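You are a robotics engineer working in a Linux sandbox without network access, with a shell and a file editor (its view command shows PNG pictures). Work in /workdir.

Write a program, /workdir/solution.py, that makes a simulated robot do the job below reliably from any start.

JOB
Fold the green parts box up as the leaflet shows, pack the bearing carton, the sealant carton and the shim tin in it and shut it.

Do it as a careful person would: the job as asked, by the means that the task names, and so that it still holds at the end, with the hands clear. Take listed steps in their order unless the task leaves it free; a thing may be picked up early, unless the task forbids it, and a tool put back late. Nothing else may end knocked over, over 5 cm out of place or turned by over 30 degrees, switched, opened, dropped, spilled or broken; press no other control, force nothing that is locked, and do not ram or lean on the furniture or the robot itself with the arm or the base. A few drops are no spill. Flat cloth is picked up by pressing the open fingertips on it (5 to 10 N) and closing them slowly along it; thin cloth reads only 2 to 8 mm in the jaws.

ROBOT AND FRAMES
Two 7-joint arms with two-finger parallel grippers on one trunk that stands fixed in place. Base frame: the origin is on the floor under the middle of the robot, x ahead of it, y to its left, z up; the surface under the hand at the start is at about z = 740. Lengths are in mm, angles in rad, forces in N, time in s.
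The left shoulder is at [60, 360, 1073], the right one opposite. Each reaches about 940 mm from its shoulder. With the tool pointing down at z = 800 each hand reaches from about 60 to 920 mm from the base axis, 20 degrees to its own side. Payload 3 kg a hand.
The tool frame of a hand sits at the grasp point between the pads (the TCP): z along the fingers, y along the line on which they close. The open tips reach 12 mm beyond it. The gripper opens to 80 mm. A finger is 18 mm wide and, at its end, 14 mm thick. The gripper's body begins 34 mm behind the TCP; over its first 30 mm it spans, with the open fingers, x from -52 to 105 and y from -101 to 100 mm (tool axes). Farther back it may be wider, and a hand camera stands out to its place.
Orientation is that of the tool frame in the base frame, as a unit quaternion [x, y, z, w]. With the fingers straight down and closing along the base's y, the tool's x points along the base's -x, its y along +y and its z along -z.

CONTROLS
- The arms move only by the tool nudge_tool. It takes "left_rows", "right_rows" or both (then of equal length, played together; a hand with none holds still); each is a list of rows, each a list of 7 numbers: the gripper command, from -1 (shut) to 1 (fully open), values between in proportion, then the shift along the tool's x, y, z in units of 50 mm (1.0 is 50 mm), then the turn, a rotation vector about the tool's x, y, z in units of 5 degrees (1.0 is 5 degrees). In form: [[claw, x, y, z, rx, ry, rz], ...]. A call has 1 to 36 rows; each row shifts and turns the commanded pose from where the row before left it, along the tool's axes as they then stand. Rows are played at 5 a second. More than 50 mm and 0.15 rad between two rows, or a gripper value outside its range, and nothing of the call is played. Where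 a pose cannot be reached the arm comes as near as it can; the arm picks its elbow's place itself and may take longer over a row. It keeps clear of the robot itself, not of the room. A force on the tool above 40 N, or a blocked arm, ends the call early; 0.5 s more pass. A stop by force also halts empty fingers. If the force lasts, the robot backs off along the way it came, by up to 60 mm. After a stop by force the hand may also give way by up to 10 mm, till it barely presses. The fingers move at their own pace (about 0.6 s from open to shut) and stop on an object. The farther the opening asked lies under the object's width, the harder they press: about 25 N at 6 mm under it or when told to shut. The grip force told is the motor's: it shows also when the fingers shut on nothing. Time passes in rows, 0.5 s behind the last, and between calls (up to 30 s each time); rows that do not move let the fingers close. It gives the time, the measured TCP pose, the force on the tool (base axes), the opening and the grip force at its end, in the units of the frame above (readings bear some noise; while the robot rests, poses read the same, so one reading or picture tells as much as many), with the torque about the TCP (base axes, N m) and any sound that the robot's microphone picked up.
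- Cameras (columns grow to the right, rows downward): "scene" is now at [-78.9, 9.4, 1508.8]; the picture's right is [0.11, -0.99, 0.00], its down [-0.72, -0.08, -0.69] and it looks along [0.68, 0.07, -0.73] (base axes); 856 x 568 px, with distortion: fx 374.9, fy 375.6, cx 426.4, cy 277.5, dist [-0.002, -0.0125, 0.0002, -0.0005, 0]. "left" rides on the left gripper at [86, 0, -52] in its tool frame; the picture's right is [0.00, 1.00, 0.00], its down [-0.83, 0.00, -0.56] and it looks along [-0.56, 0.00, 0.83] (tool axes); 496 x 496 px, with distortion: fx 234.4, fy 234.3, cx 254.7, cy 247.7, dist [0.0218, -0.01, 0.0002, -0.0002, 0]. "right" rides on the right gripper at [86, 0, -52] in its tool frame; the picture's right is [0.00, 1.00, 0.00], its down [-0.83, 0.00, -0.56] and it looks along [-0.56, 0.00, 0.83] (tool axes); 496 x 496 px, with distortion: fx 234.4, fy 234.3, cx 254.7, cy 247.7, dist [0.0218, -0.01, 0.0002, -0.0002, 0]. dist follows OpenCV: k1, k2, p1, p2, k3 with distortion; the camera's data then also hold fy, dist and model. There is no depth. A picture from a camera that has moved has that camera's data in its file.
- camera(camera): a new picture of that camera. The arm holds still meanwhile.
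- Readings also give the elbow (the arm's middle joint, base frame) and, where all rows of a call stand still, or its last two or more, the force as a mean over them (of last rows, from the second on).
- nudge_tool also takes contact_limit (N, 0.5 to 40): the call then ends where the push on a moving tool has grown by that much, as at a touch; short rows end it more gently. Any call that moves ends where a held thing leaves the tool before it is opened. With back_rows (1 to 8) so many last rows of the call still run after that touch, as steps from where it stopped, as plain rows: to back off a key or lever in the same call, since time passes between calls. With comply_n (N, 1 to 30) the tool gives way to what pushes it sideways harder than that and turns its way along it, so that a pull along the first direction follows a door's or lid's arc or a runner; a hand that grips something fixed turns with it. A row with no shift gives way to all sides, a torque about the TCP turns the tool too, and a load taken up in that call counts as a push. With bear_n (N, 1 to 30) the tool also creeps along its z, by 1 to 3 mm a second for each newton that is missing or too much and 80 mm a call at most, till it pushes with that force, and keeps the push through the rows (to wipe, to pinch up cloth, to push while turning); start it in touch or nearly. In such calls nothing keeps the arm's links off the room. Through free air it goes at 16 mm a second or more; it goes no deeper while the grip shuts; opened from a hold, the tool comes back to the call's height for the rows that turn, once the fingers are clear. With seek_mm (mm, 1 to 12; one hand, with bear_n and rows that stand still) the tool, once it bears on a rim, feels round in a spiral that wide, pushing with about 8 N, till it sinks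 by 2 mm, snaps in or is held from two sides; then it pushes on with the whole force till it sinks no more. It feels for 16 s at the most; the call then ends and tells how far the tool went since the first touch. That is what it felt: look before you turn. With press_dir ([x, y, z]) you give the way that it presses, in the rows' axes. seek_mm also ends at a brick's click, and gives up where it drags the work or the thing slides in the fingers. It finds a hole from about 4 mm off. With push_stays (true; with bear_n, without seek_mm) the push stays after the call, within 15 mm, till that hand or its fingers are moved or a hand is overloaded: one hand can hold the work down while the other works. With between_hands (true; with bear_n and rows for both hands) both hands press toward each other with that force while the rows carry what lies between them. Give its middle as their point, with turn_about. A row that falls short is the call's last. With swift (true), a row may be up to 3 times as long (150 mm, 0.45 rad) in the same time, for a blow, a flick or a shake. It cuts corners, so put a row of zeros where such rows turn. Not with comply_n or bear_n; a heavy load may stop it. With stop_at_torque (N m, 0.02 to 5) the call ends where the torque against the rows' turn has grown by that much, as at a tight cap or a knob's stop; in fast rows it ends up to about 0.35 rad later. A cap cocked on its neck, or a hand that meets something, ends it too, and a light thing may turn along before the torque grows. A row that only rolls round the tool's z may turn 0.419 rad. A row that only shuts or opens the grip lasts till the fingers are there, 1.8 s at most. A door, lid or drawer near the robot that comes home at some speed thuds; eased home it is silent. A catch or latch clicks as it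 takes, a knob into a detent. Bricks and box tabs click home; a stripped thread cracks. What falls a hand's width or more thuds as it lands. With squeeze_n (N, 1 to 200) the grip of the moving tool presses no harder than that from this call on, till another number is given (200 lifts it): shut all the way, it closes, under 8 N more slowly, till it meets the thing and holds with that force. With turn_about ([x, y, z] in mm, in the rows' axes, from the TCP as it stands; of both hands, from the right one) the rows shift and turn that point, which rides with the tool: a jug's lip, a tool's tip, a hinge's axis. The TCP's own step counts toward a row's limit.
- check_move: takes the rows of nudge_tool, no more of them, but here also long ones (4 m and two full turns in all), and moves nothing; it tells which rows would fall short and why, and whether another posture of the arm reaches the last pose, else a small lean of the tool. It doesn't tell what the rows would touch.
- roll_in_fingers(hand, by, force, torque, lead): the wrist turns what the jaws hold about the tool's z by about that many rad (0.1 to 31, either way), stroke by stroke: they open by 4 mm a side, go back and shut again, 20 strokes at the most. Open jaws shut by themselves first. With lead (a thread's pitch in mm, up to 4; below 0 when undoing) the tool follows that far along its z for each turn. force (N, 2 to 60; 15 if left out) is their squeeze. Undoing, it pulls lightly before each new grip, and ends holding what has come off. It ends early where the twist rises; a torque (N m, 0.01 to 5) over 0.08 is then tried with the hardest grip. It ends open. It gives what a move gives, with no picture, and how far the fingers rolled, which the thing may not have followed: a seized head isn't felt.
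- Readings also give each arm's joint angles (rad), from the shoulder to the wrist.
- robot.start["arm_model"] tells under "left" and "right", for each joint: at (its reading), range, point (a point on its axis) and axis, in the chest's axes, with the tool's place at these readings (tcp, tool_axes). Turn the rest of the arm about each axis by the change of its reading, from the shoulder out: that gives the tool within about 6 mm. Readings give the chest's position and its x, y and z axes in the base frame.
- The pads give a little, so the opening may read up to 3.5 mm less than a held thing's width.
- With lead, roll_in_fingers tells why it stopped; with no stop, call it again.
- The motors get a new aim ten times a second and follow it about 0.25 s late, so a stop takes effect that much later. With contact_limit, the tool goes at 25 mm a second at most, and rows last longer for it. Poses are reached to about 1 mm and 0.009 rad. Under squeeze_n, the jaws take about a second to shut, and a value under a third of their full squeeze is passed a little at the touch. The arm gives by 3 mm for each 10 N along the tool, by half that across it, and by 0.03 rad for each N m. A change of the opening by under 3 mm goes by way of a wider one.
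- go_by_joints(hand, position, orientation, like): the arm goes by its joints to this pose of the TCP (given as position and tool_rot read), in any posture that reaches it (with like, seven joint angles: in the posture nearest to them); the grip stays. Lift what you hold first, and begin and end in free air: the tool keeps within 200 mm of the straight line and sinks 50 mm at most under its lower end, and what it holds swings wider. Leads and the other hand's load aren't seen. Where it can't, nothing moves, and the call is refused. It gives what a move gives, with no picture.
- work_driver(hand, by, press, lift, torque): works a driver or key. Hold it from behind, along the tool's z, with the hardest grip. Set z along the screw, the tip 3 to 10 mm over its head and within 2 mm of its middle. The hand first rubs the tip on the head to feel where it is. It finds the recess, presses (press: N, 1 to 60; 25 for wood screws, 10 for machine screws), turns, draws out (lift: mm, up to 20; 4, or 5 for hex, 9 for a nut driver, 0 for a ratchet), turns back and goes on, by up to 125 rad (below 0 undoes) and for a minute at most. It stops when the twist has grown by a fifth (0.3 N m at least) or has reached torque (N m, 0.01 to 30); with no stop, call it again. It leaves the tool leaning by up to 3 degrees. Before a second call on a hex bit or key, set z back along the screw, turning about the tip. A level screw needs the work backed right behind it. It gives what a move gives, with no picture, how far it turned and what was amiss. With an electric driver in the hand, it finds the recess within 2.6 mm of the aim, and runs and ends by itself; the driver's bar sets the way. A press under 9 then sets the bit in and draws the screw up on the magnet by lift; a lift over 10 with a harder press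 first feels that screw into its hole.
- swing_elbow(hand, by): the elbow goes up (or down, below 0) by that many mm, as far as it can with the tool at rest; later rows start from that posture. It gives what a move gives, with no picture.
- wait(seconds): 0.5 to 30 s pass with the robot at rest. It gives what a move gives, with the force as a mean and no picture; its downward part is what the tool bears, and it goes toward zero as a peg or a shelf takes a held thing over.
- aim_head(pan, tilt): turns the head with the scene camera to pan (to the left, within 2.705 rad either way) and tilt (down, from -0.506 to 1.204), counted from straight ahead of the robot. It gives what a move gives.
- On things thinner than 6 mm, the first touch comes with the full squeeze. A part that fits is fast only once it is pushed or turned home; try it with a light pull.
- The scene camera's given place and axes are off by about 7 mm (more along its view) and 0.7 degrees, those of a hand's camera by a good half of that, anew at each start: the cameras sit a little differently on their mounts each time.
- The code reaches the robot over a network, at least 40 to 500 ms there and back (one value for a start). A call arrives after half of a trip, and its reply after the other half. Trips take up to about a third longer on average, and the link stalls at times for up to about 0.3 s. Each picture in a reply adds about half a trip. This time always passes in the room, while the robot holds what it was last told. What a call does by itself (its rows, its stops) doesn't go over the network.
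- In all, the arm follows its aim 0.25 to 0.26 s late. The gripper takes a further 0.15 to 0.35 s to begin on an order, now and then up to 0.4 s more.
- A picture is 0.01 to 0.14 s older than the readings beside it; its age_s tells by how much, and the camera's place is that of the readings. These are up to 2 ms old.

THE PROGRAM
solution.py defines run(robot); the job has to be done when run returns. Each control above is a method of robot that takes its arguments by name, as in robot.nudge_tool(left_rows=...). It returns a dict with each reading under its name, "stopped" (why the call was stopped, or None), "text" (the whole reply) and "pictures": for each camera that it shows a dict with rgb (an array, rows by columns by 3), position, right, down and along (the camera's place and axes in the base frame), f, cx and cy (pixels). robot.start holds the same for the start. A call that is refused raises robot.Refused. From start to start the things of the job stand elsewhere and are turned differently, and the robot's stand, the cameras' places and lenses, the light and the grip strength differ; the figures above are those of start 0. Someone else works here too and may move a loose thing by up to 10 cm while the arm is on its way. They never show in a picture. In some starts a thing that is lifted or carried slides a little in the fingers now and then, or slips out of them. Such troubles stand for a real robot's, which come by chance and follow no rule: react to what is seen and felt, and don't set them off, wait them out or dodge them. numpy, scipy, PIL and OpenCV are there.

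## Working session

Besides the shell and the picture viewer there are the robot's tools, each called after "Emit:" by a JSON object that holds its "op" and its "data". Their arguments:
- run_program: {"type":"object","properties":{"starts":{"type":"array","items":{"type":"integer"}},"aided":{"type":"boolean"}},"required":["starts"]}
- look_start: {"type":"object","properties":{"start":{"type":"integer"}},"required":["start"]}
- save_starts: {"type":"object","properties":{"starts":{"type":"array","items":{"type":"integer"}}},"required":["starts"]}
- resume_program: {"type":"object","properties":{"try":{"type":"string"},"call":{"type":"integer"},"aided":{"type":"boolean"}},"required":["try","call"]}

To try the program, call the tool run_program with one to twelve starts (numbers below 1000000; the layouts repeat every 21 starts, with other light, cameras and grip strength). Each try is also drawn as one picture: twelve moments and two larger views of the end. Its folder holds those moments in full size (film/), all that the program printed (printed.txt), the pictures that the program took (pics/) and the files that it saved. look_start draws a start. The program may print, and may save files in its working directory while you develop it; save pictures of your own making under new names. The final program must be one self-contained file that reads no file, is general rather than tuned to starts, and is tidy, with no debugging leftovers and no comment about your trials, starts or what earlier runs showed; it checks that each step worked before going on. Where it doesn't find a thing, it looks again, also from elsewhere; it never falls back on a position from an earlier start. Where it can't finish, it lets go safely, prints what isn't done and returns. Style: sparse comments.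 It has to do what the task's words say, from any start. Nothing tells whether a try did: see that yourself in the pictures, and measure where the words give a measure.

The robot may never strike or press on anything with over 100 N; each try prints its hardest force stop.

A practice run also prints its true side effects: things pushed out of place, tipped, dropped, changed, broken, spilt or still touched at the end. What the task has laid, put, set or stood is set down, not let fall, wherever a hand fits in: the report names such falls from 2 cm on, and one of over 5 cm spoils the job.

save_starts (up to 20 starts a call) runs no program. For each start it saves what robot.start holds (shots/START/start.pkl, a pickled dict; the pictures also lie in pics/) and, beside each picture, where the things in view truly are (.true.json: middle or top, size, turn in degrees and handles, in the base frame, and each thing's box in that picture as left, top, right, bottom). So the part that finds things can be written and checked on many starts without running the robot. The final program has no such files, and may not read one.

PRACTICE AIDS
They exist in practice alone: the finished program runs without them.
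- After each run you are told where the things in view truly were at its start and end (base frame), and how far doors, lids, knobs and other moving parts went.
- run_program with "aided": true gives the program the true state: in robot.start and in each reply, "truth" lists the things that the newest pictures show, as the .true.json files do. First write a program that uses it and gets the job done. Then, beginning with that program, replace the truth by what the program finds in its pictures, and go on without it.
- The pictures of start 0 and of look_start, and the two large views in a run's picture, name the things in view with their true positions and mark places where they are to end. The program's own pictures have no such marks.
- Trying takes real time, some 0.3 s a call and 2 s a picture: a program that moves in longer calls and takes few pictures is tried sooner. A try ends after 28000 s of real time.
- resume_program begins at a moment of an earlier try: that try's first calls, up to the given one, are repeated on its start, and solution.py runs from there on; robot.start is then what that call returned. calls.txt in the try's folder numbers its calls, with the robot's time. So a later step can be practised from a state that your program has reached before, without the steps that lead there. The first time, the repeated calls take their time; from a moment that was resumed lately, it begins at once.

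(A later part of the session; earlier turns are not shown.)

Emit:
{"op": "run_program", "data": {"starts": [16323,70001,70002,70003,70004,70005,70006,70007,70008,70009,70010,70011], "aided": true}}

```text
start 16323: the program ran to its end; ended at 1060 s after 412 calls; force stops 0; side effects: none; picture: runs/066_start16323/film.png
truly, at the start (base frame, mm): green parts box middle [707.0, 368.0, 741.0], turned 6.0 degrees; bearing carton middle [634.0, 63.0, 749.0], turned -98.0 degrees; green parts box inside top [707.0, 369.0, 743.0], turned 6.0 degrees; sealant carton middle [850.0, 75.0, 750.0], turned 167.0 degrees; shim tin middle [755.0, -35.0, 749.0], turned 65.0 degrees; green parts box left side middle [590.0, 355.0, 741.0], turned to 0.0 degrees (shut 90.0, open 0.0); green parts box left front ear middle [603.0, 233.0, 741.0], turned to -0.0 degrees (shut 90.0, open 0.0); green parts box left back ear middle [576.0, 477.0, 741.0], turned to 0.0 degrees (shut 90.0, open 0.0); selector rail middle [670.0, -425.0, 759.0], turned -90.0 degrees; selector rail middle [714.0, -425.0, 759.0], turned -90.0 degrees; selector rail middle [626.0, -425.0, 759.0], turned -90.0 degrees; green parts box front wall middle [721.0, 245.0, 741.0], turned to -0.0 degrees (shut 90.0, open 0.0); green parts box wall top middle [724.0, 215.0, 741.0], turned to -0.0 degrees (shut 90.0, open 0.0); green parts box inner wall middle [727.0, 186.0, 741.0], turned to -0.0 degrees (shut 90.0, open 0.0); green parts box back wall middle [694.0, 490.0, 741.0], turned to -0.0 degrees (shut 90.0, open 0.0); green parts box left lid wing middle [573.0, 599.0, 741.0], turned to 0.0 degrees (shut 90.0, open 0.0)
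truly, at the end (base frame, mm): green parts box wall top middle [647.0, -129.0, 795.0], turned to 84.6 degrees (shut 90.0, open 0.0); green parts box left lid wing middle [560.0, -31.0, 773.0], turned to 88.5 degrees (shut 90.0, open 0.0); green parts box left side middle [556.0, -35.0, 768.0], turned to 90.4 degrees (shut 90.0, open 0.0); green parts box lid flap middle [647.0, -121.0, 771.0], turned to 86.9 degrees (shut 90.0, open 0.0); green parts box left back ear middle [587.0, 58.0, 768.0], turned to 89.5 degrees (shut 90.0, open 0.0); green parts box inner wall middle [647.0, -125.0, 769.0], turned to 94.6 degrees (shut 90.0, open 0.0); green parts box front wall middle [647.0, -133.0, 768.0], turned to 89.5 degrees (shut 90.0, open 0.0); green parts box lid middle [648.0, -29.0, 794.0], turned to 92.9 degrees (shut 90.0, open 0.0); green parts box back wall middle [649.0, 62.0, 768.0], turned to 87.6 degrees (shut 90.0, open 0.0); green parts box right side middle [739.0, -37.0, 768.0], turned to 89.4 degrees (shut 90.0, open 0.0); selector rail middle [626.0, -425.0, 759.0], turned -90.0 degrees; selector rail middle [670.0, -425.0, 759.0], turned -90.0 degrees; selector rail middle [714.0, -425.0, 759.0], turned -90.0 degrees
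truly, parts that move: green parts box left side turns from 90 (shut) to 0 (open) degrees: 0 at the start, 0 to 146.7 on the way, 90.4 at the end; green parts box left front ear turns from 90 (shut) to 0 (open) degrees: -0 at the start, -27.9 to 142.5 on the way, 89.6 at the end; green parts box left back ear turns from 90 (shut) to 0 (open) degrees: 0 at the start, -27.9 to 150.1 on the way, 89.5 at the end; green parts box front wall turns from 90 (shut) to 0 (open) degrees: -0 at the start, -0 to 91.4 on the way, 89.5 at the end; green parts box wall top turns from 90 (shut) to 0 (open) degrees: -0 at the start, -0.4 to 88.7 on the way, 84.6 at the end; green parts box inner wall turns from 90 (shut) to 0 (open) degrees: -0 at the start, -0.2 to 122.5 on the way, 94.6 at the end; green parts box back wall turns from 90 (shut) to 0 (open) degrees: -0 at the start, -1.7 to 90.5 on the way, 87.6 at the end; green parts box left lid wing turns from 90 (shut) to 0 (open) degrees: 0 at the start, -0.5 to 150.3 on the way, 88.5 at the end
The box is folded, packed and shut.

start 70001: the program ran to its end; ended at 1013 s after 391 calls; force stops 0; side effects: none; picture: runs/066_start70001/film.png
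truly, at the start (base frame, mm): green parts box middle [662.0, 212.0, 741.0], turned 20.0 degrees; bearing carton middle [658.0, -197.0, 749.0], turned -42.0 degrees; green parts box inside top [661.0, 214.0, 743.0], turned 20.0 degrees; sealant carton middle [797.0, -155.0, 750.0], turned 109.0 degrees; shim tin middle [569.0, -96.0, 749.0], turned 148.0 degrees; green parts box left back ear middle [508.0, 286.0, 741.0], turned to 0.0 degrees (shut 90.0, open 0.0); green parts box left side middle [551.0, 171.0, 741.0], turned to 0.0 degrees (shut 90.0, open 0.0); green parts box back wall middle [619.0, 328.0, 741.0], turned to -0.0 degrees (shut 90.0, open 0.0); green parts box left front ear middle [594.0, 56.0, 741.0], turned to -0.0 degrees (shut 90.0, open 0.0); green parts box left lid wing middle [475.0, 404.0, 741.0], turned to 0.0 degrees (shut 90.0, open 0.0); green parts box inner wall middle [726.0, 41.0, 741.0], turned to -0.0 degrees (shut 90.0, open 0.0); green parts box lid middle [577.0, 438.0, 741.0], turned to -0.0 degrees (shut 90.0, open 0.0); green parts box front wall middle [705.0, 97.0, 741.0], turned to -0.0 degrees (shut 90.0, open 0.0); green parts box wall top middle [715.0, 69.0, 741.0], turned to -0.0 degrees (shut 90.0, open 0.0); green parts box right back ear middle [730.0, 368.0, 741.0], turned to 0.0 degrees (shut 90.0, open 0.0); green parts box right side middle [773.0, 254.0, 741.0], turned to 0.0 degrees (shut 90.0, open 0.0)
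truly, at the end (base frame, mm): green parts box wall top middle [636.0, -130.0, 795.0], turned to 84.3 degrees (shut 90.0, open 0.0); green parts box left lid wing middle [554.0, -28.0, 773.0], turned to 88.0 degrees (shut 90.0, open 0.0); green parts box left side middle [549.0, -31.0, 768.0], turned to 89.3 degrees (shut 90.0, open 0.0); green parts box left back ear middle [584.0, 60.0, 768.0], turned to 89.5 degrees (shut 90.0, open 0.0); green parts box lid flap middle [637.0, -121.0, 771.0], turned to 87.1 degrees (shut 90.0, open 0.0); green parts box inner wall middle [637.0, -126.0, 769.0], turned to 94.9 degrees (shut 90.0, open 0.0); green parts box front wall middle [636.0, -133.0, 768.0], turned to 89.5 degrees (shut 90.0, open 0.0); green parts box lid middle [642.0, -29.0, 794.0], turned to 92.7 degrees (shut 90.0, open 0.0); green parts box back wall middle [646.0, 61.0, 768.0], turned to 87.6 degrees (shut 90.0, open 0.0); green parts box right side middle [733.0, -41.0, 768.0], turned to 89.3 degrees (shut 90.0, open 0.0)
truly, parts that move: green parts box left back ear turns from 90 (shut) to 0 (open) degrees: 0 at the start, -28 to 142.7 on the way, 89.5 at the end; green parts box left side turns from 90 (shut) to 0 (open) degrees: 0 at the start, 0 to 146.9 on the way, 89.3 at the end; green parts box back wall turns from 90 (shut) to 0 (open) degrees: -0 at the start, -1.8 to 90.5 on the way, 87.6 at the end; green parts box left front ear turns from 90 (shut) to 0 (open) degrees: -0 at the start, -28 to 142.6 on the way, 89.6 at the end; green parts box left lid wing turns from 90 (shut) to 0 (open) degrees: 0 at the start, 0 to 146.5 on the way, 88 at the end; green parts box inner wall turns from 90 (shut) to 0 (open) degrees: -0 at the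 start, -0.2 to 120.9 on the way, 94.9 at the end; green parts box lid turns from 90 (shut) to 0 (open) degrees: -0 at the start, -0.8 to 92.7 on the way, 92.7 at the end; green parts box front wall turns from 90 (shut) to 0 (open) degrees: -0 at the start, -0 to 91.4 on the way, 89.5 at the end
The box is folded, packed and shut.

start 70002: the program ran to its end; ended at 1014 s after 393 calls; force stops 0; side effects: none; picture: runs/066_start70002/film.png
truly, at the start (base frame, mm): green parts box middle [657.0, 243.0, 741.0], turned 10.0 degrees; bearing carton middle [821.0, -80.0, 749.0], turned -153.0 degrees; green parts box inside top [657.0, 244.0, 743.0], turned 10.0 degrees; sealant carton middle [632.0, -89.0, 750.0], turned -68.0 degrees; shim tin middle [729.0, -87.0, 749.0], turned -113.0 degrees; green parts box left side middle [541.0, 222.0, 741.0], turned to 0.0 degrees (shut 90.0, open 0.0); green parts box left back ear middle [520.0, 343.0, 741.0], turned to 0.0 degrees (shut 90.0, open 0.0); green parts box left front ear middle [562.0, 102.0, 741.0], turned to -0.0 degrees (shut 90.0, open 0.0); green parts box back wall middle [636.0, 364.0, 741.0], turned to -0.0 degrees (shut 90.0, open 0.0); green parts box left lid wing middle [509.0, 465.0, 741.0], turned to 0.0 degrees (shut 90.0, open 0.0); green parts box front wall middle [678.0, 121.0, 741.0], turned to -0.0 degrees (shut 90.0, open 0.0); green parts box wall top middle [683.0, 92.0, 741.0], turned to -0.0 degrees (shut 90.0, open 0.0); green parts box lid middle [616.0, 480.0, 741.0], turned to 0.0 degrees (shut 90.0, open 0.0); green parts box inner wall middle [688.0, 63.0, 741.0], turned to -0.0 degrees (shut 90.0, open 0.0); green parts box right side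 middle [773.0, 263.0, 741.0], turned to 0.0 degrees (shut 90.0, open 0.0); green parts box right back ear middle [752.0, 383.0, 741.0], turned to 0.0 degrees (shut 90.0, open 0.0)
truly, at the end (base frame, mm): green parts box wall top middle [634.0, -129.0, 795.0], turned to 83.8 degrees (shut 90.0, open 0.0); green parts box left lid wing middle [552.0, -27.0, 774.0], turned to 87.9 degrees (shut 90.0, open 0.0); green parts box left side middle [548.0, -30.0, 768.0], turned to 89.3 degrees (shut 90.0, open 0.0); green parts box lid flap middle [635.0, -121.0, 772.0], turned to 87.3 degrees (shut 90.0, open 0.0); green parts box left back ear middle [583.0, 61.0, 768.0], turned to 89.6 degrees (shut 90.0, open 0.0); green parts box inner wall middle [634.0, -125.0, 769.0], turned to 95.4 degrees (shut 90.0, open 0.0); green parts box front wall middle [634.0, -132.0, 768.0], turned to 89.5 degrees (shut 90.0, open 0.0); green parts box lid middle [640.0, -28.0, 794.0], turned to 92.4 degrees (shut 90.0, open 0.0); green parts box back wall middle [645.0, 62.0, 768.0], turned to 87.6 degrees (shut 90.0, open 0.0); green parts box right side middle [731.0, -41.0, 768.0], turned to 89.3 degrees (shut 90.0, open 0.0)
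truly, parts that move: green parts box left side turns from 90 (shut) to 0 (open) degrees: 0 at the start, 0 to 147.3 on the way, 89.3 at the end; green parts box left back ear turns from 90 (shut) to 0 (open) degrees: 0 at the start, -29.6 to 142.7 on the way, 89.6 at the end; green parts box left front ear turns from 90 (shut) to 0 (open) degrees: -0 at the start, -29.1 to 143.8 on the way, 89.6 at the end; green parts box back wall turns from 90 (shut) to 0 (open) degrees: -0 at the start, -1.5 to 90.5 on the way, 87.6 at the end; green parts box left lid wing turns from 90 (shut) to 0 (open) degrees: 0 at the start, 0 to 149 on the way, 87.9 at the end; green parts box front wall turns from 90 (shut) to 0 (open) degrees: -0 at the start, -0 to 91.1 on the way, 89.5 at the end; green parts box wall top turns from 90 (shut) to 0 (open) degrees: -0 at the start, -0.4 to 88.7 on the way, 83.8 at the end; green parts box lid turns from 90 (shut) to 0 (open) degrees: 0 at the start, -0.5 to 92.4 on the way, 92.4 at the end
The box is folded, packed and shut.

start 70003: the program ran to its end; ended at 1100 s after 388 calls; force stops 0; side effects: none; picture: runs/066_start70003/film.png
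truly, at the start (base frame, mm): green parts box middle [645.0, 199.0, 741.0], turned -2.0 degrees; bearing carton middle [709.0, -209.0, 749.0], turned -118.0 degrees; green parts box inside top [645.0, 200.0, 743.0], turned -2.0 degrees; sealant carton middle [870.0, -15.0, 750.0], turned 166.0 degrees; shim tin middle [820.0, -253.0, 749.0], turned -165.0 degrees; green parts box left side middle [527.0, 203.0, 741.0], turned to -0.0 degrees (shut 90.0, open 0.0); green parts box left back ear middle [532.0, 325.0, 741.0], turned to 0.0 degrees (shut 90.0, open 0.0); green parts box back wall middle [650.0, 322.0, 741.0], turned to -0.0 degrees (shut 90.0, open 0.0); green parts box left front ear middle [523.0, 81.0, 741.0], turned to -0.0 degrees (shut 90.0, open 0.0); green parts box front wall middle [641.0, 76.0, 741.0], turned to -0.0 degrees (shut 90.0, open 0.0); green parts box wall top middle [640.0, 46.0, 741.0], turned to -0.0 degrees (shut 90.0, open 0.0); green parts box right side middle [763.0, 195.0, 741.0], turned to 0.0 degrees (shut 90.0, open 0.0); green parts box inner wall middle [639.0, 16.0, 741.0], turned to -0.0 degrees (shut 90.0, open 0.0); green parts box right back ear middle [768.0, 317.0, 741.0], turned to 0.0 degrees (shut 90.0, open 0.0); green parts box right front ear middle [759.0, 72.0, 741.0], turned to -0.0 degrees (shut 90.0, open 0.0); green parts box lid middle [654.0, 440.0, 741.0], turned to 0.0 degrees (shut 90.0, open 0.0)
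truly, at the end (base frame, mm): green parts box wall top middle [651.0, -128.0, 795.0], turned to 86.7 degrees (shut 90.0, open 0.0); green parts box left lid wing middle [563.0, -32.0, 772.0], turned to 88.4 degrees (shut 90.0, open 0.0); green parts box left side middle [559.0, -36.0, 768.0], turned to 89.4 degrees (shut 90.0, open 0.0); green parts box left back ear middle [587.0, 58.0, 768.0], turned to 89.5 degrees (shut 90.0, open 0.0); green parts box lid flap middle [651.0, -120.0, 770.0], turned to 86.6 degrees (shut 90.0, open 0.0); green parts box inner wall middle [651.0, -125.0, 769.0], turned to 92.6 degrees (shut 90.0, open 0.0); green parts box front wall middle [651.0, -132.0, 768.0], turned to 89.5 degrees (shut 90.0, open 0.0); green parts box lid middle [651.0, -28.0, 793.0], turned to 93.2 degrees (shut 90.0, open 0.0); green parts box back wall middle [650.0, 63.0, 768.0], turned to 87.7 degrees (shut 90.0, open 0.0); green parts box right side middle [742.0, -34.0, 768.0], turned to 89.4 degrees (shut 90.0, open 0.0)
truly, parts that move: green parts box left side turns from 90 (shut) to 0 (open) degrees: -0 at the start, -0 to 146.8 on the way, 89.4 at the end; green parts box left back ear turns from 90 (shut) to 0 (open) degrees: 0 at the start, -27.9 to 142.7 on the way, 89.5 at the end; green parts box back wall turns from 90 (shut) to 0 (open) degrees: -0 at the start, -0.7 to 90.5 on the way, 87.7 at the end; green parts box left front ear turns from 90 (shut) to 0 (open) degrees: -0 at the start, -27.9 to 146.2 on the way, 89.6 at the end; green parts box front wall turns from 90 (shut) to 0 (open) degrees: -0 at the start, -0 to 90.5 on the way, 89.5 at the end; green parts box wall top turns from 90 (shut) to 0 (open) degrees: -0 at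 the start, -0.4 to 89.7 on the way, 86.7 at the end; green parts box right side turns from 90 (shut) to 0 (open) degrees: 0 at the start, 0 to 146.9 on the way, 89.4 at the end; green parts box inner wall turns from 90 (shut) to 0 (open) degrees: -0 at the start, -0.2 to 109.8 on the way, 92.6 at the end
The box is folded, packed and shut.

start 70004: the program ran to its end; ended at 1082 s after 455 calls; force stops 1, the hardest at 40 N; side effects: none; picture: runs/066_start70004/film.png
truly, at the start (base frame, mm): green parts box middle [731.0, 233.0, 741.0], turned 7.0 degrees; bearing carton middle [734.0, -72.0, 749.0], turned 59.0 degrees; green parts box inside top [730.0, 235.0, 743.0], turned 7.0 degrees; sealant carton middle [570.0, -160.0, 750.0], turned 88.0 degrees; shim tin middle [642.0, -54.0, 749.0], turned -46.0 degrees; green parts box left back ear middle [598.0, 340.0, 741.0], turned to 0.0 degrees (shut 90.0, open 0.0); green parts box left side middle [613.0, 219.0, 741.0], turned to 0.0 degrees (shut 90.0, open 0.0); green parts box left lid wing middle [593.0, 463.0, 741.0], turned to 0.0 degrees (shut 90.0, open 0.0); green parts box back wall middle [715.0, 356.0, 741.0], turned to -0.0 degrees (shut 90.0, open 0.0); green parts box lid middle [701.0, 473.0, 741.0], turned to 0.0 degrees (shut 90.0, open 0.0); green parts box left front ear middle [629.0, 97.0, 741.0], turned to -0.0 degrees (shut 90.0, open 0.0); green parts box right back ear middle [832.0, 370.0, 741.0], turned to 0.0 degrees (shut 90.0, open 0.0); green parts box lid flap middle [686.0, 585.0, 741.0], turned to 0.0 degrees (shut 90.0, open 0.0); green parts box front wall middle [746.0, 111.0, 741.0], turned to -0.0 degrees (shut 90.0, open 0.0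); green parts box right lid wing middle [807.0, 490.0, 741.0], turned to 0.0 degrees (shut 90.0, open 0.0); green parts box right side middle [848.0, 248.0, 741.0], turned to 0.0 degrees (shut 90.0, open 0.0)
truly, at the end (base frame, mm): green parts box middle [643.0, -37.0, 741.0], turned -1.0 degrees; green parts box wall top middle [642.0, -130.0, 795.0], turned to 84.4 degrees (shut 90.0, open 0.0); green parts box left lid wing middle [556.0, -31.0, 775.0], turned to 87.9 degrees (shut 90.0, open 0.0); green parts box left side middle [552.0, -35.0, 768.0], turned to 89.2 degrees (shut 90.0, open 0.0); green parts box lid flap middle [642.0, -122.0, 775.0], turned to 88.0 degrees (shut 90.0, open 0.0); green parts box left back ear middle [583.0, 58.0, 768.0], turned to 89.4 degrees (shut 90.0, open 0.0); green parts box lid middle [644.0, -29.0, 796.0], turned to 91.6 degrees (shut 90.0, open 0.0); green parts box inner wall middle [642.0, -126.0, 769.0], turned to 94.8 degrees (shut 90.0, open 0.0); green parts box front wall middle [641.0, -133.0, 768.0], turned to 89.5 degrees (shut 90.0, open 0.0); green parts box back wall middle [646.0, 61.0, 768.0], turned to 87.6 degrees (shut 90.0, open 0.0); green parts box right side middle [735.0, -38.0, 768.0], turned to 89.2 degrees (shut 90.0, open 0.0)
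truly, parts that move: green parts box left back ear turns from 90 (shut) to 0 (open) degrees: 0 at the start, -27.9 to 145.6 on the way, 89.4 at the end; green parts box left side turns from 90 (shut) to 0 (open) degrees: 0 at the start, 0 to 146.9 on the way, 89.2 at the end; green parts box left lid wing turns from 90 (shut) to 0 (open) degrees: 0 at the start, 0 to 147.8 on the way, 87.9 at the end; green parts box back wall turns from 90 (shut) to 0 (open) degrees: -0 at the start, -2.2 to 90.5 on the way, 87.6 at the end; green parts box lid turns from 90 (shut) to 0 (open) degrees: 0 at the start, -1.2 to 91.6 on the way, 91.6 at the end; green parts box left front ear turns from 90 (shut) to 0 (open) degrees: -0 at the start, -27.9 to 144.4 on the way, 89.6 at the end; green parts box right back ear turns from 90 (shut) to 0 (open) degrees: 0 at the start, -28.5 to 145 on the way, 89.6 at the end; green parts box lid flap turns from 90 (shut) to 0 (open) degrees: 0 at the start, 0 to 115.2 on the way, 88 at the end
The box is folded, packed and shut.

start 70005: the program ran to its end; ended at 970 s after 390 calls; force stops 0; side effects: none; picture: runs/066_start70005/film.png
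truly, at the start (base frame, mm): green parts box middle [747.0, 283.0, 741.0], turned -5.0 degrees; bearing carton middle [616.0, -78.0, 749.0], turned -137.0 degrees; green parts box inside top [748.0, 285.0, 743.0], turned -5.0 degrees; sealant carton middle [755.0, -84.0, 750.0], turned -136.0 degrees; shim tin middle [756.0, 32.0, 749.0], turned 44.0 degrees; green parts box left back ear middle [640.0, 415.0, 741.0], turned to 0.0 degrees (shut 90.0, open 0.0); green parts box left side middle [630.0, 293.0, 741.0], turned to 0.0 degrees (shut 90.0, open 0.0); green parts box left lid wing middle [660.0, 536.0, 741.0], turned to 0.0 degrees (shut 90.0, open 0.0); green parts box left front ear middle [620.0, 171.0, 741.0], turned to -0.0 degrees (shut 90.0, open 0.0); green parts box back wall middle [757.0, 406.0, 741.0], turned to -0.0 degrees (shut 90.0, open 0.0); selector rail middle [576.0, -425.0, 759.0], turned -90.0 degrees; selector rail middle [620.0, -425.0, 759.0], turned -90.0 degrees; selector rail middle [664.0, -425.0, 759.0], turned -90.0 degrees; green parts box lid middle [767.0, 524.0, 741.0], turned to 0.0 degrees (shut 90.0, open 0.0); green parts box front wall middle [737.0, 161.0, 741.0], turned to -0.0 degrees (shut 90.0, open 0.0); green parts box wall top middle [735.0, 131.0, 741.0], turned to -0.0 degrees (shut 90.0, open 0.0)
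truly, at the end (base frame, mm): green parts box wall top middle [651.0, -129.0, 795.0], turned to 84.8 degrees (shut 90.0, open 0.0); green parts box left lid wing middle [562.0, -32.0, 773.0], turned to 88.0 degrees (shut 90.0, open 0.0); green parts box left side middle [558.0, -36.0, 768.0], turned to 89.5 degrees (shut 90.0, open 0.0); green parts box left back ear middle [587.0, 58.0, 768.0], turned to 89.5 degrees (shut 90.0, open 0.0); green parts box lid flap middle [651.0, -120.0, 771.0], turned to 86.9 degrees (shut 90.0, open 0.0); green parts box inner wall middle [651.0, -125.0, 769.0], turned to 94.4 degrees (shut 90.0, open 0.0); green parts box front wall middle [651.0, -132.0, 768.0], turned to 89.5 degrees (shut 90.0, open 0.0); green parts box lid middle [650.0, -28.0, 794.0], turned to 92.8 degrees (shut 90.0, open 0.0); green parts box back wall middle [650.0, 62.0, 768.0], turned to 87.6 degrees (shut 90.0, open 0.0); green parts box right side middle [742.0, -35.0, 768.0], turned to 89.4 degrees (shut 90.0, open 0.0); selector rail middle [576.0, -425.0, 759.0], turned -90.0 degrees; selector rail middle [620.0, -425.0, 759.0], turned -90.0 degrees; selector rail middle [664.0, -425.0, 759.0], turned -90.0 degrees
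truly, parts that move: green parts box left back ear turns from 90 (shut) to 0 (open) degrees: 0 at the start, -27.9 to 145 on the way, 89.5 at the end; green parts box left side turns from 90 (shut) to 0 (open) degrees: 0 at the start, 0 to 146.7 on the way, 89.5 at the end; green parts box left lid wing turns from 90 (shut) to 0 (open) degrees: 0 at the start, 0 to 149.3 on the way, 88 at the end; green parts box left front ear turns from 90 (shut) to 0 (open) degrees: -0 at the start, -27.9 to 143.7 on the way, 89.6 at the end; green parts box back wall turns from 90 (shut) to 0 (open) degrees: -0 at the start, -1.4 to 90.5 on the way, 87.6 at the end; green parts box lid turns from 90 (shut) to 0 (open) degrees: 0 at the start, -0.4 to 92.8 on the way, 92.8 at the end; green parts box front wall turns from 90 (shut) to 0 (open) degrees: -0 at the start, -0 to 91.2 on the way, 89.5 at the end; green parts box wall top turns from 90 (shut) to 0 (open) degrees: -0 at the start, -0.4 to 88.9 on the way, 84.8 at the end
The box is folded, packed and shut.

start 70006: the program ran to its end; ended at 1027 s after 413 calls; force stops 0; side effects: none; picture: runs/066_start70006/film.png
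truly, at the start (base frame, mm): green parts box middle [700.0, 177.0, 741.0], turned 13.0 degrees; bearing carton middle [737.0, -258.0, 749.0], turned 177.0 degrees; green parts box inside top [700.0, 178.0, 743.0], turned 13.0 degrees; sealant carton middle [842.0, -138.0, 750.0], turned 157.0 degrees; shim tin middle [639.0, -94.0, 749.0], turned -170.0 degrees; green parts box left side middle [585.0, 150.0, 741.0], turned to 0.0 degrees (shut 90.0, open 0.0); green parts box left back ear middle [557.0, 269.0, 741.0], turned to 0.0 degrees (shut 90.0, open 0.0); green parts box left front ear middle [613.0, 31.0, 741.0], turned to -0.0 degrees (shut 90.0, open 0.0); green parts box back wall middle [672.0, 297.0, 741.0], turned to -0.0 degrees (shut 90.0, open 0.0); green parts box front wall middle [728.0, 57.0, 741.0], turned to -0.0 degrees (shut 90.0, open 0.0); green parts box wall top middle [735.0, 28.0, 741.0], turned to -0.0 degrees (shut 90.0, open 0.0); green parts box left lid wing middle [540.0, 391.0, 741.0], turned to 0.0 degrees (shut 90.0, open 0.0); green parts box inner wall middle [742.0, -1.0, 741.0], turned to -0.0 degrees (shut 90.0, open 0.0); green parts box right side middle [815.0, 203.0, 741.0], turned to 0.0 degrees (shut 90.0, open 0.0); green parts box lid middle [646.0, 412.0, 741.0], turned to 0.0 degrees (shut 90.0, open 0.0); green parts box right back ear middle [787.0, 323.0, 741.0], turned to 0.0 degrees (shut 90.0, open 0.0)
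truly, at the end (base frame, mm): green parts box wall top middle [650.0, -125.0, 795.0], turned to 84.3 degrees (shut 90.0, open 0.0); green parts box left lid wing middle [561.0, -29.0, 773.0], turned to 88.0 degrees (shut 90.0, open 0.0); green parts box left side middle [557.0, -33.0, 768.0], turned to 89.3 degrees (shut 90.0, open 0.0); green parts box left back ear middle [585.0, 61.0, 768.0], turned to 89.6 degrees (shut 90.0, open 0.0); green parts box lid flap middle [650.0, -117.0, 772.0], turned to 87.1 degrees (shut 90.0, open 0.0); green parts box inner wall middle [650.0, -121.0, 769.0], turned to 94.9 degrees (shut 90.0, open 0.0); green parts box front wall middle [650.0, -129.0, 768.0], turned to 89.5 degrees (shut 90.0, open 0.0); green parts box lid middle [648.0, -25.0, 794.0], turned to 92.6 degrees (shut 90.0, open 0.0); green parts box back wall middle [647.0, 66.0, 768.0], turned to 87.6 degrees (shut 90.0, open 0.0); green parts box right side middle [740.0, -30.0, 768.0], turned to 89.3 degrees (shut 90.0, open 0.0)
truly, parts that move: green parts box left side turns from 90 (shut) to 0 (open) degrees: 0 at the start, -1.6 to 147.3 on the way, 89.3 at the end; green parts box left back ear turns from 90 (shut) to 0 (open) degrees: 0 at the start, -29.6 to 143.4 on the way, 89.6 at the end; green parts box left front ear turns from 90 (shut) to 0 (open) degrees: -0 at the start, -29.1 to 141.6 on the way, 89.6 at the end; green parts box back wall turns from 90 (shut) to 0 (open) degrees: -0 at the start, -1.5 to 90.5 on the way, 87.6 at the end; green parts box front wall turns from 90 (shut) to 0 (open) degrees: -0 at the start, -0 to 91 on the way, 89.5 at the end; green parts box wall top turns from 90 (shut) to 0 (open) degrees: -0 at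 the start, -0.5 to 88.9 on the way, 84.3 at the end; green parts box left lid wing turns from 90 (shut) to 0 (open) degrees: 0 at the start, 0 to 149 on the way, 88 at the end; green parts box inner wall turns from 90 (shut) to 0 (open) degrees: -0 at the start, -0.2 to 119.8 on the way, 94.9 at the end
The box is folded, packed and shut.

start 70007: the program ran to its end; ended at 1094 s after 390 calls; force stops 0; side effects: none; picture: runs/066_start70007/film.png
truly, at the start (base frame, mm): green parts box middle [720.0, 140.0, 741.0], turned -7.0 degrees; bearing carton middle [663.0, -193.0, 749.0], turned -168.0 degrees; green parts box inside top [720.0, 142.0, 743.0], turned -7.0 degrees; sealant carton middle [536.0, -19.0, 750.0], turned -93.0 degrees; shim tin middle [793.0, -182.0, 749.0], turned -152.0 degrees; green parts box left side middle [602.0, 154.0, 741.0], turned to 0.0 degrees (shut 90.0, open 0.0); green parts box left back ear middle [617.0, 276.0, 741.0], turned to 0.0 degrees (shut 90.0, open 0.0); green parts box left front ear middle [588.0, 33.0, 741.0], turned to -0.0 degrees (shut 90.0, open 0.0); green parts box back wall middle [734.0, 263.0, 741.0], turned to -0.0 degrees (shut 90.0, open 0.0); green parts box left lid wing middle [642.0, 396.0, 741.0], turned to 0.0 degrees (shut 90.0, open 0.0); green parts box front wall middle [705.0, 18.0, 741.0], turned to -0.0 degrees (shut 90.0, open 0.0); green parts box inner wall middle [698.0, -41.0, 741.0], turned to -0.0 degrees (shut 90.0, open 0.0); green parts box wall top middle [701.0, -12.0, 741.0], turned to -0.0 degrees (shut 90.0, open 0.0); green parts box lid middle [749.0, 380.0, 741.0], turned to 0.0 degrees (shut 90.0, open 0.0); green parts box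 right side middle [837.0, 126.0, 741.0], turned to 0.0 degrees (shut 90.0, open 0.0); green parts box right back ear middle [851.0, 248.0, 741.0], turned to 0.0 degrees (shut 90.0, open 0.0)
truly, at the end (base frame, mm): green parts box wall top middle [651.0, -129.0, 795.0], turned to 85.0 degrees (shut 90.0, open 0.0); green parts box left lid wing middle [563.0, -34.0, 773.0], turned to 88.1 degrees (shut 90.0, open 0.0); green parts box left side middle [559.0, -36.0, 768.0], turned to 89.8 degrees (shut 90.0, open 0.0); green parts box lid flap middle [651.0, -122.0, 772.0], turned to 89.1 degrees (shut 90.0, open 0.0); green parts box inner wall middle [651.0, -126.0, 769.0], turned to 94.2 degrees (shut 90.0, open 0.0); green parts box lid middle [651.0, -30.0, 794.0], turned to 90.9 degrees (shut 90.0, open 0.0); green parts box front wall middle [651.0, -133.0, 768.0], turned to 89.5 degrees (shut 90.0, open 0.0); green parts box back wall middle [650.0, 61.0, 768.0], turned to 89.2 degrees (shut 90.0, open 0.0); green parts box right side middle [743.0, -35.0, 768.0], turned to 89.2 degrees (shut 90.0, open 0.0)
truly, parts that move: green parts box left side turns from 90 (shut) to 0 (open) degrees: 0 at the start, 0 to 146.9 on the way, 89.8 at the end; green parts box left back ear turns from 90 (shut) to 0 (open) degrees: 0 at the start, -27.9 to 145.3 on the way, 89.6 at the end; green parts box left front ear turns from 90 (shut) to 0 (open) degrees: -0 at the start, -27.9 to 144.2 on the way, 89.6 at the end; green parts box back wall turns from 90 (shut) to 0 (open) degrees: -0 at the start, -1.4 to 90.5 on the way, 89.2 at the end; green parts box left lid wing turns from 90 (shut) to 0 (open) degrees: 0 at the start, 0 to 148.3 on the way, 88.1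 at the end; green parts box front wall turns from 90 (shut) to 0 (open) degrees: -0 at the start, -0.1 to 91.1 on the way, 89.5 at the end; green parts box inner wall turns from 90 (shut) to 0 (open) degrees: -0 at the start, -0.2 to 121 on the way, 94.2 at the end; green parts box wall top turns from 90 (shut) to 0 (open) degrees: -0 at the start, -0.5 to 89 on the way, 85 at the end
The box is folded, packed and shut.

start 70008: the program ran to its end; ended at 959 s after 380 calls; force stops 0; side effects: none; picture: runs/066_start70008/film.png
truly, at the start (base frame, mm): green parts box middle [719.0, 216.0, 741.0], turned -2.0 degrees; bearing carton middle [764.0, -140.0, 749.0], turned 80.0 degrees; green parts box inside top [719.0, 218.0, 743.0], turned -2.0 degrees; sealant carton middle [882.0, -72.0, 750.0], turned 161.0 degrees; shim tin middle [661.0, -195.0, 749.0], turned -94.0 degrees; green parts box left side middle [601.0, 220.0, 741.0], turned to 0.0 degrees (shut 90.0, open 0.0); green parts box left back ear middle [605.0, 343.0, 741.0], turned to 0.0 degrees (shut 90.0, open 0.0); green parts box left front ear middle [598.0, 98.0, 741.0], turned to -0.0 degrees (shut 90.0, open 0.0); green parts box back wall middle [723.0, 340.0, 741.0], turned to -0.0 degrees (shut 90.0, open 0.0); green parts box left lid wing middle [619.0, 465.0, 741.0], turned to 0.0 degrees (shut 90.0, open 0.0); green parts box inner wall middle [714.0, 34.0, 741.0], turned to -0.0 degrees (shut 90.0, open 0.0); green parts box front wall middle [715.0, 93.0, 741.0], turned to -0.0 degrees (shut 90.0, open 0.0); green parts box wall top middle [715.0, 63.0, 741.0], turned to -0.0 degrees (shut 90.0, open 0.0); green parts box lid middle [727.0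, 458.0, 741.0], turned to 0.0 degrees (shut 90.0, open 0.0); green parts box right side middle [837.0, 213.0, 741.0], turned to 0.0 degrees (shut 90.0, open 0.0); green parts box right back ear middle [841.0, 335.0, 741.0], turned to 0.0 degrees (shut 90.0, open 0.0)
truly, at the end (base frame, mm): green parts box wall top middle [636.0, -128.0, 795.0], turned to 84.2 degrees (shut 90.0, open 0.0); green parts box left lid wing middle [554.0, -26.0, 772.0], turned to 88.4 degrees (shut 90.0, open 0.0); green parts box left side middle [550.0, -29.0, 768.0], turned to 89.4 degrees (shut 90.0, open 0.0); green parts box left back ear middle [584.0, 63.0, 768.0], turned to 89.5 degrees (shut 90.0, open 0.0); green parts box inner wall middle [637.0, -124.0, 769.0], turned to 95.0 degrees (shut 90.0, open 0.0); green parts box lid flap middle [637.0, -119.0, 769.0], turned to 86.5 degrees (shut 90.0, open 0.0); green parts box front wall middle [636.0, -131.0, 768.0], turned to 89.5 degrees (shut 90.0, open 0.0); green parts box lid middle [642.0, -27.0, 793.0], turned to 93.3 degrees (shut 90.0, open 0.0); green parts box back wall middle [647.0, 63.0, 768.0], turned to 87.7 degrees (shut 90.0, open 0.0); green parts box right side middle [733.0, -39.0, 768.0], turned to 89.4 degrees (shut 90.0, open 0.0)
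truly, parts that move: green parts box left side turns from 90 (shut) to 0 (open) degrees: 0 at the start, 0 to 147.3 on the way, 89.4 at the end; green parts box left back ear turns from 90 (shut) to 0 (open) degrees: 0 at the start, -29.7 to 143.5 on the way, 89.5 at the end; green parts box left front ear turns from 90 (shut) to 0 (open) degrees: -0 at the start, -29.7 to 143.4 on the way, 89.6 at the end; green parts box back wall turns from 90 (shut) to 0 (open) degrees: -0 at the start, -1.2 to 90.5 on the way, 87.7 at the end; green parts box left lid wing turns from 90 (shut) to 0 (open) degrees: 0 at the start, 0 to 150 on the way, 88.4 at the end; green parts box inner wall turns from 90 (shut) to 0 (open) degrees: -0 at the start, -0.2 to 121.1 on the way, 95 at the end; green parts box front wall turns from 90 (shut) to 0 (open) degrees: -0 at the start, -0 to 91.2 on the way, 89.5 at the end; green parts box wall top turns from 90 (shut) to 0 (open) degrees: -0 at the start, -0.4 to 89.1 on the way, 84.2 at the end
The box is folded, packed and shut.

start 70009: the program ran to its end; ended at 942 s after 379 calls; force stops 0; side effects: none; picture: runs/066_start70009/film.png
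truly, at the start (base frame, mm): green parts box middle [672.0, 168.0, 741.0], turned 15.0 degrees; bearing carton middle [735.0, -124.0, 749.0], turned -14.0 degrees; green parts box inside top [671.0, 170.0, 743.0], turned 15.0 degrees; sealant carton middle [585.0, -222.0, 750.0], turned 135.0 degrees; shim tin middle [887.0, -165.0, 749.0], turned 84.0 degrees; green parts box left back ear middle [527.0, 257.0, 741.0], turned to 0.0 degrees (shut 90.0, open 0.0); green parts box left side middle [557.0, 138.0, 741.0], turned to 0.0 degrees (shut 90.0, open 0.0); green parts box back wall middle [641.0, 287.0, 741.0], turned to -0.0 degrees (shut 90.0, open 0.0); green parts box left lid wing middle [506.0, 378.0, 741.0], turned to 0.0 degrees (shut 90.0, open 0.0); green parts box lid middle [611.0, 401.0, 741.0], turned to 0.0 degrees (shut 90.0, open 0.0); green parts box left front ear middle [589.0, 20.0, 741.0], turned to -0.0 degrees (shut 90.0, open 0.0); green parts box right back ear middle [755.0, 316.0, 741.0], turned to 0.0 degrees (shut 90.0, open 0.0); green parts box front wall middle [703.0, 49.0, 741.0], turned to -0.0 degrees (shut 90.0, open 0.0); green parts box right side middle [786.0, 198.0, 741.0], turned to 0.0 degrees (shut 90.0, open 0.0); green parts box wall top middle [710.0, 20.0, 741.0], turned to -0.0 degrees (shut 90.0, open 0.0); green parts box right lid wing middle [714.0, 432.0, 741.0], turned to 0.0 degrees (shut 90.0, open 0.0)
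truly, at the end (base frame, mm): green parts box middle [650.0, -31.0, 741.0], turned 1.0 degrees; green parts box wall top middle [651.0, -124.0, 795.0], turned to 85.1 degrees (shut 90.0, open 0.0); green parts box left lid wing middle [562.0, -29.0, 776.0], turned to 87.9 degrees (shut 90.0, open 0.0); green parts box left side middle [558.0, -32.0, 768.0], turned to 89.1 degrees (shut 90.0, open 0.0); green parts box lid flap middle [651.0, -116.0, 778.0], turned to 88.6 degrees (shut 90.0, open 0.0); green parts box lid middle [650.0, -23.0, 797.0], turned to 90.8 degrees (shut 90.0, open 0.0); green parts box inner wall middle [651.0, -120.0, 769.0], turned to 94.1 degrees (shut 90.0, open 0.0); green parts box front wall middle [651.0, -128.0, 768.0], turned to 89.5 degrees (shut 90.0, open 0.0); green parts box left back ear middle [586.0, 62.0, 768.0], turned to 89.4 degrees (shut 90.0, open 0.0); green parts box back wall middle [648.0, 67.0, 768.0], turned to 87.5 degrees (shut 90.0, open 0.0); green parts box right side middle [742.0, -30.0, 768.0], turned to 89.1 degrees (shut 90.0, open 0.0)
truly, parts that move: green parts box left back ear turns from 90 (shut) to 0 (open) degrees: 0 at the start, -27.9 to 143.1 on the way, 89.4 at the end; green parts box left side turns from 90 (shut) to 0 (open) degrees: 0 at the start, 0 to 146.7 on the way, 89.1 at the end; green parts box back wall turns from 90 (shut) to 0 (open) degrees: -0 at the start, -2.1 to 90.5 on the way, 87.5 at the end; green parts box left lid wing turns from 90 (shut) to 0 (open) degrees: 0 at the start, 0 to 148.5 on the way, 87.9 at the end; green parts box lid turns from 90 (shut) to 0 (open) degrees: 0 at the start, -1 to 90.8 on the way, 90.8 at the end; green parts box left front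 ear turns from 90 (shut) to 0 (open) degrees: -0 at the start, -27.9 to 145.1 on the way, 89.6 at the end; green parts box right back ear turns from 90 (shut) to 0 (open) degrees: 0 at the start, -28 to 142 on the way, 89.4 at the end; green parts box front wall turns from 90 (shut) to 0 (open) degrees: -0 at the start, -0.1 to 91 on the way, 89.5 at the end
The box is folded, packed and shut.

start 70010: the program ran to its end; ended at 1026 s after 390 calls; force stops 0; side effects: none; picture: runs/066_start70010/film.png
truly, at the start (base frame, mm): green parts box middle [721.0, 313.0, 741.0], turned 0.0 degrees; bearing carton middle [710.0, -45.0, 749.0], turned -135.0 degrees; green parts box inside top [721.0, 314.0, 743.0], turned 0.0 degrees; sealant carton middle [862.0, -66.0, 750.0], turned 38.0 degrees; shim tin middle [759.0, 72.0, 749.0], turned -58.0 degrees; green parts box left side middle [603.0, 313.0, 741.0], turned to 0.0 degrees (shut 90.0, open 0.0); green parts box left back ear middle [603.0, 435.0, 741.0], turned to 0.0 degrees (shut 90.0, open 0.0); selector rail middle [620.0, -425.0, 759.0], turned -90.0 degrees; selector rail middle [576.0, -425.0, 759.0], turned -90.0 degrees; selector rail middle [664.0, -425.0, 759.0], turned -90.0 degrees; green parts box left front ear middle [602.0, 190.0, 741.0], turned to -0.0 degrees (shut 90.0, open 0.0); green parts box left lid wing middle [614.0, 558.0, 741.0], turned to 0.0 degrees (shut 90.0, open 0.0); green parts box back wall middle [721.0, 436.0, 741.0], turned to -0.0 degrees (shut 90.0, open 0.0); green parts box front wall middle [720.0, 189.0, 741.0], turned to -0.0 degrees (shut 90.0, open 0.0); green parts box lid middle [721.0, 554.0, 741.0], turned to 0.0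 degrees (shut 90.0, open 0.0); green parts box wall top middle [720.0, 159.0, 741.0], turned to -0.0 degrees (shut 90.0, open 0.0)
truly, at the end (base frame, mm): green parts box wall top middle [635.0, -129.0, 795.0], turned to 85.1 degrees (shut 90.0, open 0.0); green parts box left lid wing middle [552.0, -27.0, 773.0], turned to 88.0 degrees (shut 90.0, open 0.0); green parts box left side middle [548.0, -31.0, 768.0], turned to 89.4 degrees (shut 90.0, open 0.0); green parts box left back ear middle [582.0, 61.0, 768.0], turned to 89.6 degrees (shut 90.0, open 0.0); green parts box lid flap middle [636.0, -120.0, 771.0], turned to 86.9 degrees (shut 90.0, open 0.0); green parts box inner wall middle [636.0, -125.0, 769.0], turned to 94.1 degrees (shut 90.0, open 0.0); green parts box front wall middle [635.0, -132.0, 768.0], turned to 89.5 degrees (shut 90.0, open 0.0); green parts box lid middle [640.0, -28.0, 794.0], turned to 92.9 degrees (shut 90.0, open 0.0); green parts box back wall middle [645.0, 62.0, 768.0], turned to 87.6 degrees (shut 90.0, open 0.0); green parts box right side middle [732.0, -40.0, 768.0], turned to 89.4 degrees (shut 90.0, open 0.0); selector rail middle [576.0, -425.0, 759.0], turned -90.0 degrees; selector rail middle [620.0, -425.0, 759.0], turned -90.0 degrees; selector rail middle [664.0, -425.0, 759.0], turned -90.0 degrees
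truly, parts that move: green parts box left side turns from 90 (shut) to 0 (open) degrees: 0 at the start, 0 to 146.8 on the way, 89.4 at the end; green parts box left back ear turns from 90 (shut) to 0 (open) degrees: 0 at the start, -27.9 to 143.9 on the way, 89.6 at the end; green parts box left front ear turns from 90 (shut) to 0 (open) degrees: -0 at the start, -27.9 to 143.8 on the way, 89.6 at the end; green parts box left lid wing turns from 90 (shut) to 0 (open) degrees: 0 at the start, 0 to 148.1 on the way, 88 at the end; green parts box back wall turns from 90 (shut) to 0 (open) degrees: -0 at the start, -1.6 to 90.5 on the way, 87.6 at the end; green parts box front wall turns from 90 (shut) to 0 (open) degrees: -0 at the start, -0 to 91.1 on the way, 89.5 at the end; green parts box lid turns from 90 (shut) to 0 (open) degrees: 0 at the start, -0.7 to 92.9 on the way, 92.9 at the end; green parts box wall top turns from 90 (shut) to 0 (open) degrees: -0 at the start, -0.5 to 89.1 on the way, 85.1 at the end
The box is folded, packed and shut.

start 70011: the program ran to its end; ended at 1111 s after 395 calls; force stops 0; side effects: none; picture: runs/066_start70011/film.png
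truly, at the start (base frame, mm): green parts box middle [662.0, 396.0, 741.0], turned -1.0 degrees; bearing carton middle [882.0, -38.0, 749.0], turned 172.0 degrees; green parts box inside top [662.0, 397.0, 743.0], turned -1.0 degrees; sealant carton middle [604.0, -45.0, 750.0], turned -19.0 degrees; shim tin middle [777.0, 24.0, 749.0], turned -44.0 degrees; green parts box left side middle [544.0, 397.0, 741.0], turned to 0.0 degrees (shut 90.0, open 0.0); selector rail middle [576.0, -475.0, 759.0], turned -90.0 degrees; green parts box left front ear middle [543.0, 275.0, 741.0], turned to -0.0 degrees (shut 90.0, open 0.0); green parts box left back ear middle [546.0, 520.0, 741.0], turned to 0.0 degrees (shut 90.0, open 0.0); selector rail middle [620.0, -475.0, 759.0], turned -90.0 degrees; selector rail middle [664.0, -475.0, 759.0], turned -90.0 degrees; green parts box front wall middle [661.0, 272.0, 741.0], turned to -0.0 degrees (shut 90.0, open 0.0); green parts box wall top middle [660.0, 243.0, 741.0], turned to -0.0 degrees (shut 90.0, open 0.0); green parts box back wall middle [664.0, 519.0, 741.0], turned to -0.0 degrees (shut 90.0, open 0.0); green parts box inner wall middle [660.0, 213.0, 741.0], turned to -0.0 degrees (shut 90.0, open 0.0); green parts box left lid wing middle [558.0, 642.0, 741.0], turned to 0.0 degrees (shut 90.0, open 0.0)
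truly, at the end (base frame, mm): green parts box middle [638.0, -38.0, 741.0], turned -3.0 degrees; green parts box wall top middle [633.0, -131.0, 795.0], turned to 83.9 degrees (shut 90.0, open 0.0); green parts box left lid wing middle [552.0, -29.0, 773.0], turned to 89.4 degrees (shut 90.0, open 0.0); green parts box left side middle [547.0, -33.0, 768.0], turned to 89.3 degrees (shut 90.0, open 0.0); green parts box lid flap middle [634.0, -123.0, 772.0], turned to 87.3 degrees (shut 90.0, open 0.0); green parts box left back ear middle [581.0, 59.0, 768.0], turned to 89.4 degrees (shut 90.0, open 0.0); green parts box inner wall middle [634.0, -127.0, 769.0], turned to 95.3 degrees (shut 90.0, open 0.0); green parts box front wall middle [633.0, -134.0, 768.0], turned to 89.5 degrees (shut 90.0, open 0.0); green parts box lid middle [639.0, -31.0, 794.0], turned to 92.5 degrees (shut 90.0, open 0.0); green parts box back wall middle [644.0, 60.0, 768.0], turned to 87.6 degrees (shut 90.0, open 0.0); green parts box right side middle [730.0, -43.0, 768.0], turned to 89.3 degrees (shut 90.0, open 0.0); selector rail middle [576.0, -475.0, 759.0], turned -90.0 degrees; selector rail middle [620.0, -475.0, 759.0], turned -90.0 degrees
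truly, parts that move: green parts box left side turns from 90 (shut) to 0 (open) degrees: 0 at the start, 0 to 146.7 on the way, 89.3 at the end; green parts box left front ear turns from 90 (shut) to 0 (open) degrees: -0 at the start, -27.9 to 140.6 on the way, 89.6 at the end; green parts box left back ear turns from 90 (shut) to 0 (open) degrees: 0 at the start, -27.9 to 145.3 on the way, 89.4 at the end; green parts box front wall turns from 90 (shut) to 0 (open) degrees: -0 at the start, -0 to 91.3 on the way, 89.5 at the end; green parts box wall top turns from 90 (shut) to 0 (open) degrees: -0 at the start, -0.5 to 88.8 on the way, 83.9 at the end; green parts box back wall turns from 90 (shut) to 0 (open) degrees: -0 at the start, -1.7 to 90.5 on the way, 87.6 at the end; green parts box inner wall turns from 90 (shut) to 0 (open) degrees: -0 at the start, -0.3 to 121.9 on the way, 95.3 at the end; green parts box left lid wing turns from 90 (shut) to 0 (open) degrees: 0 at the start, 0 to 151.5 on the way, 89.4 at the end
The box is folded, packed and shut.
```

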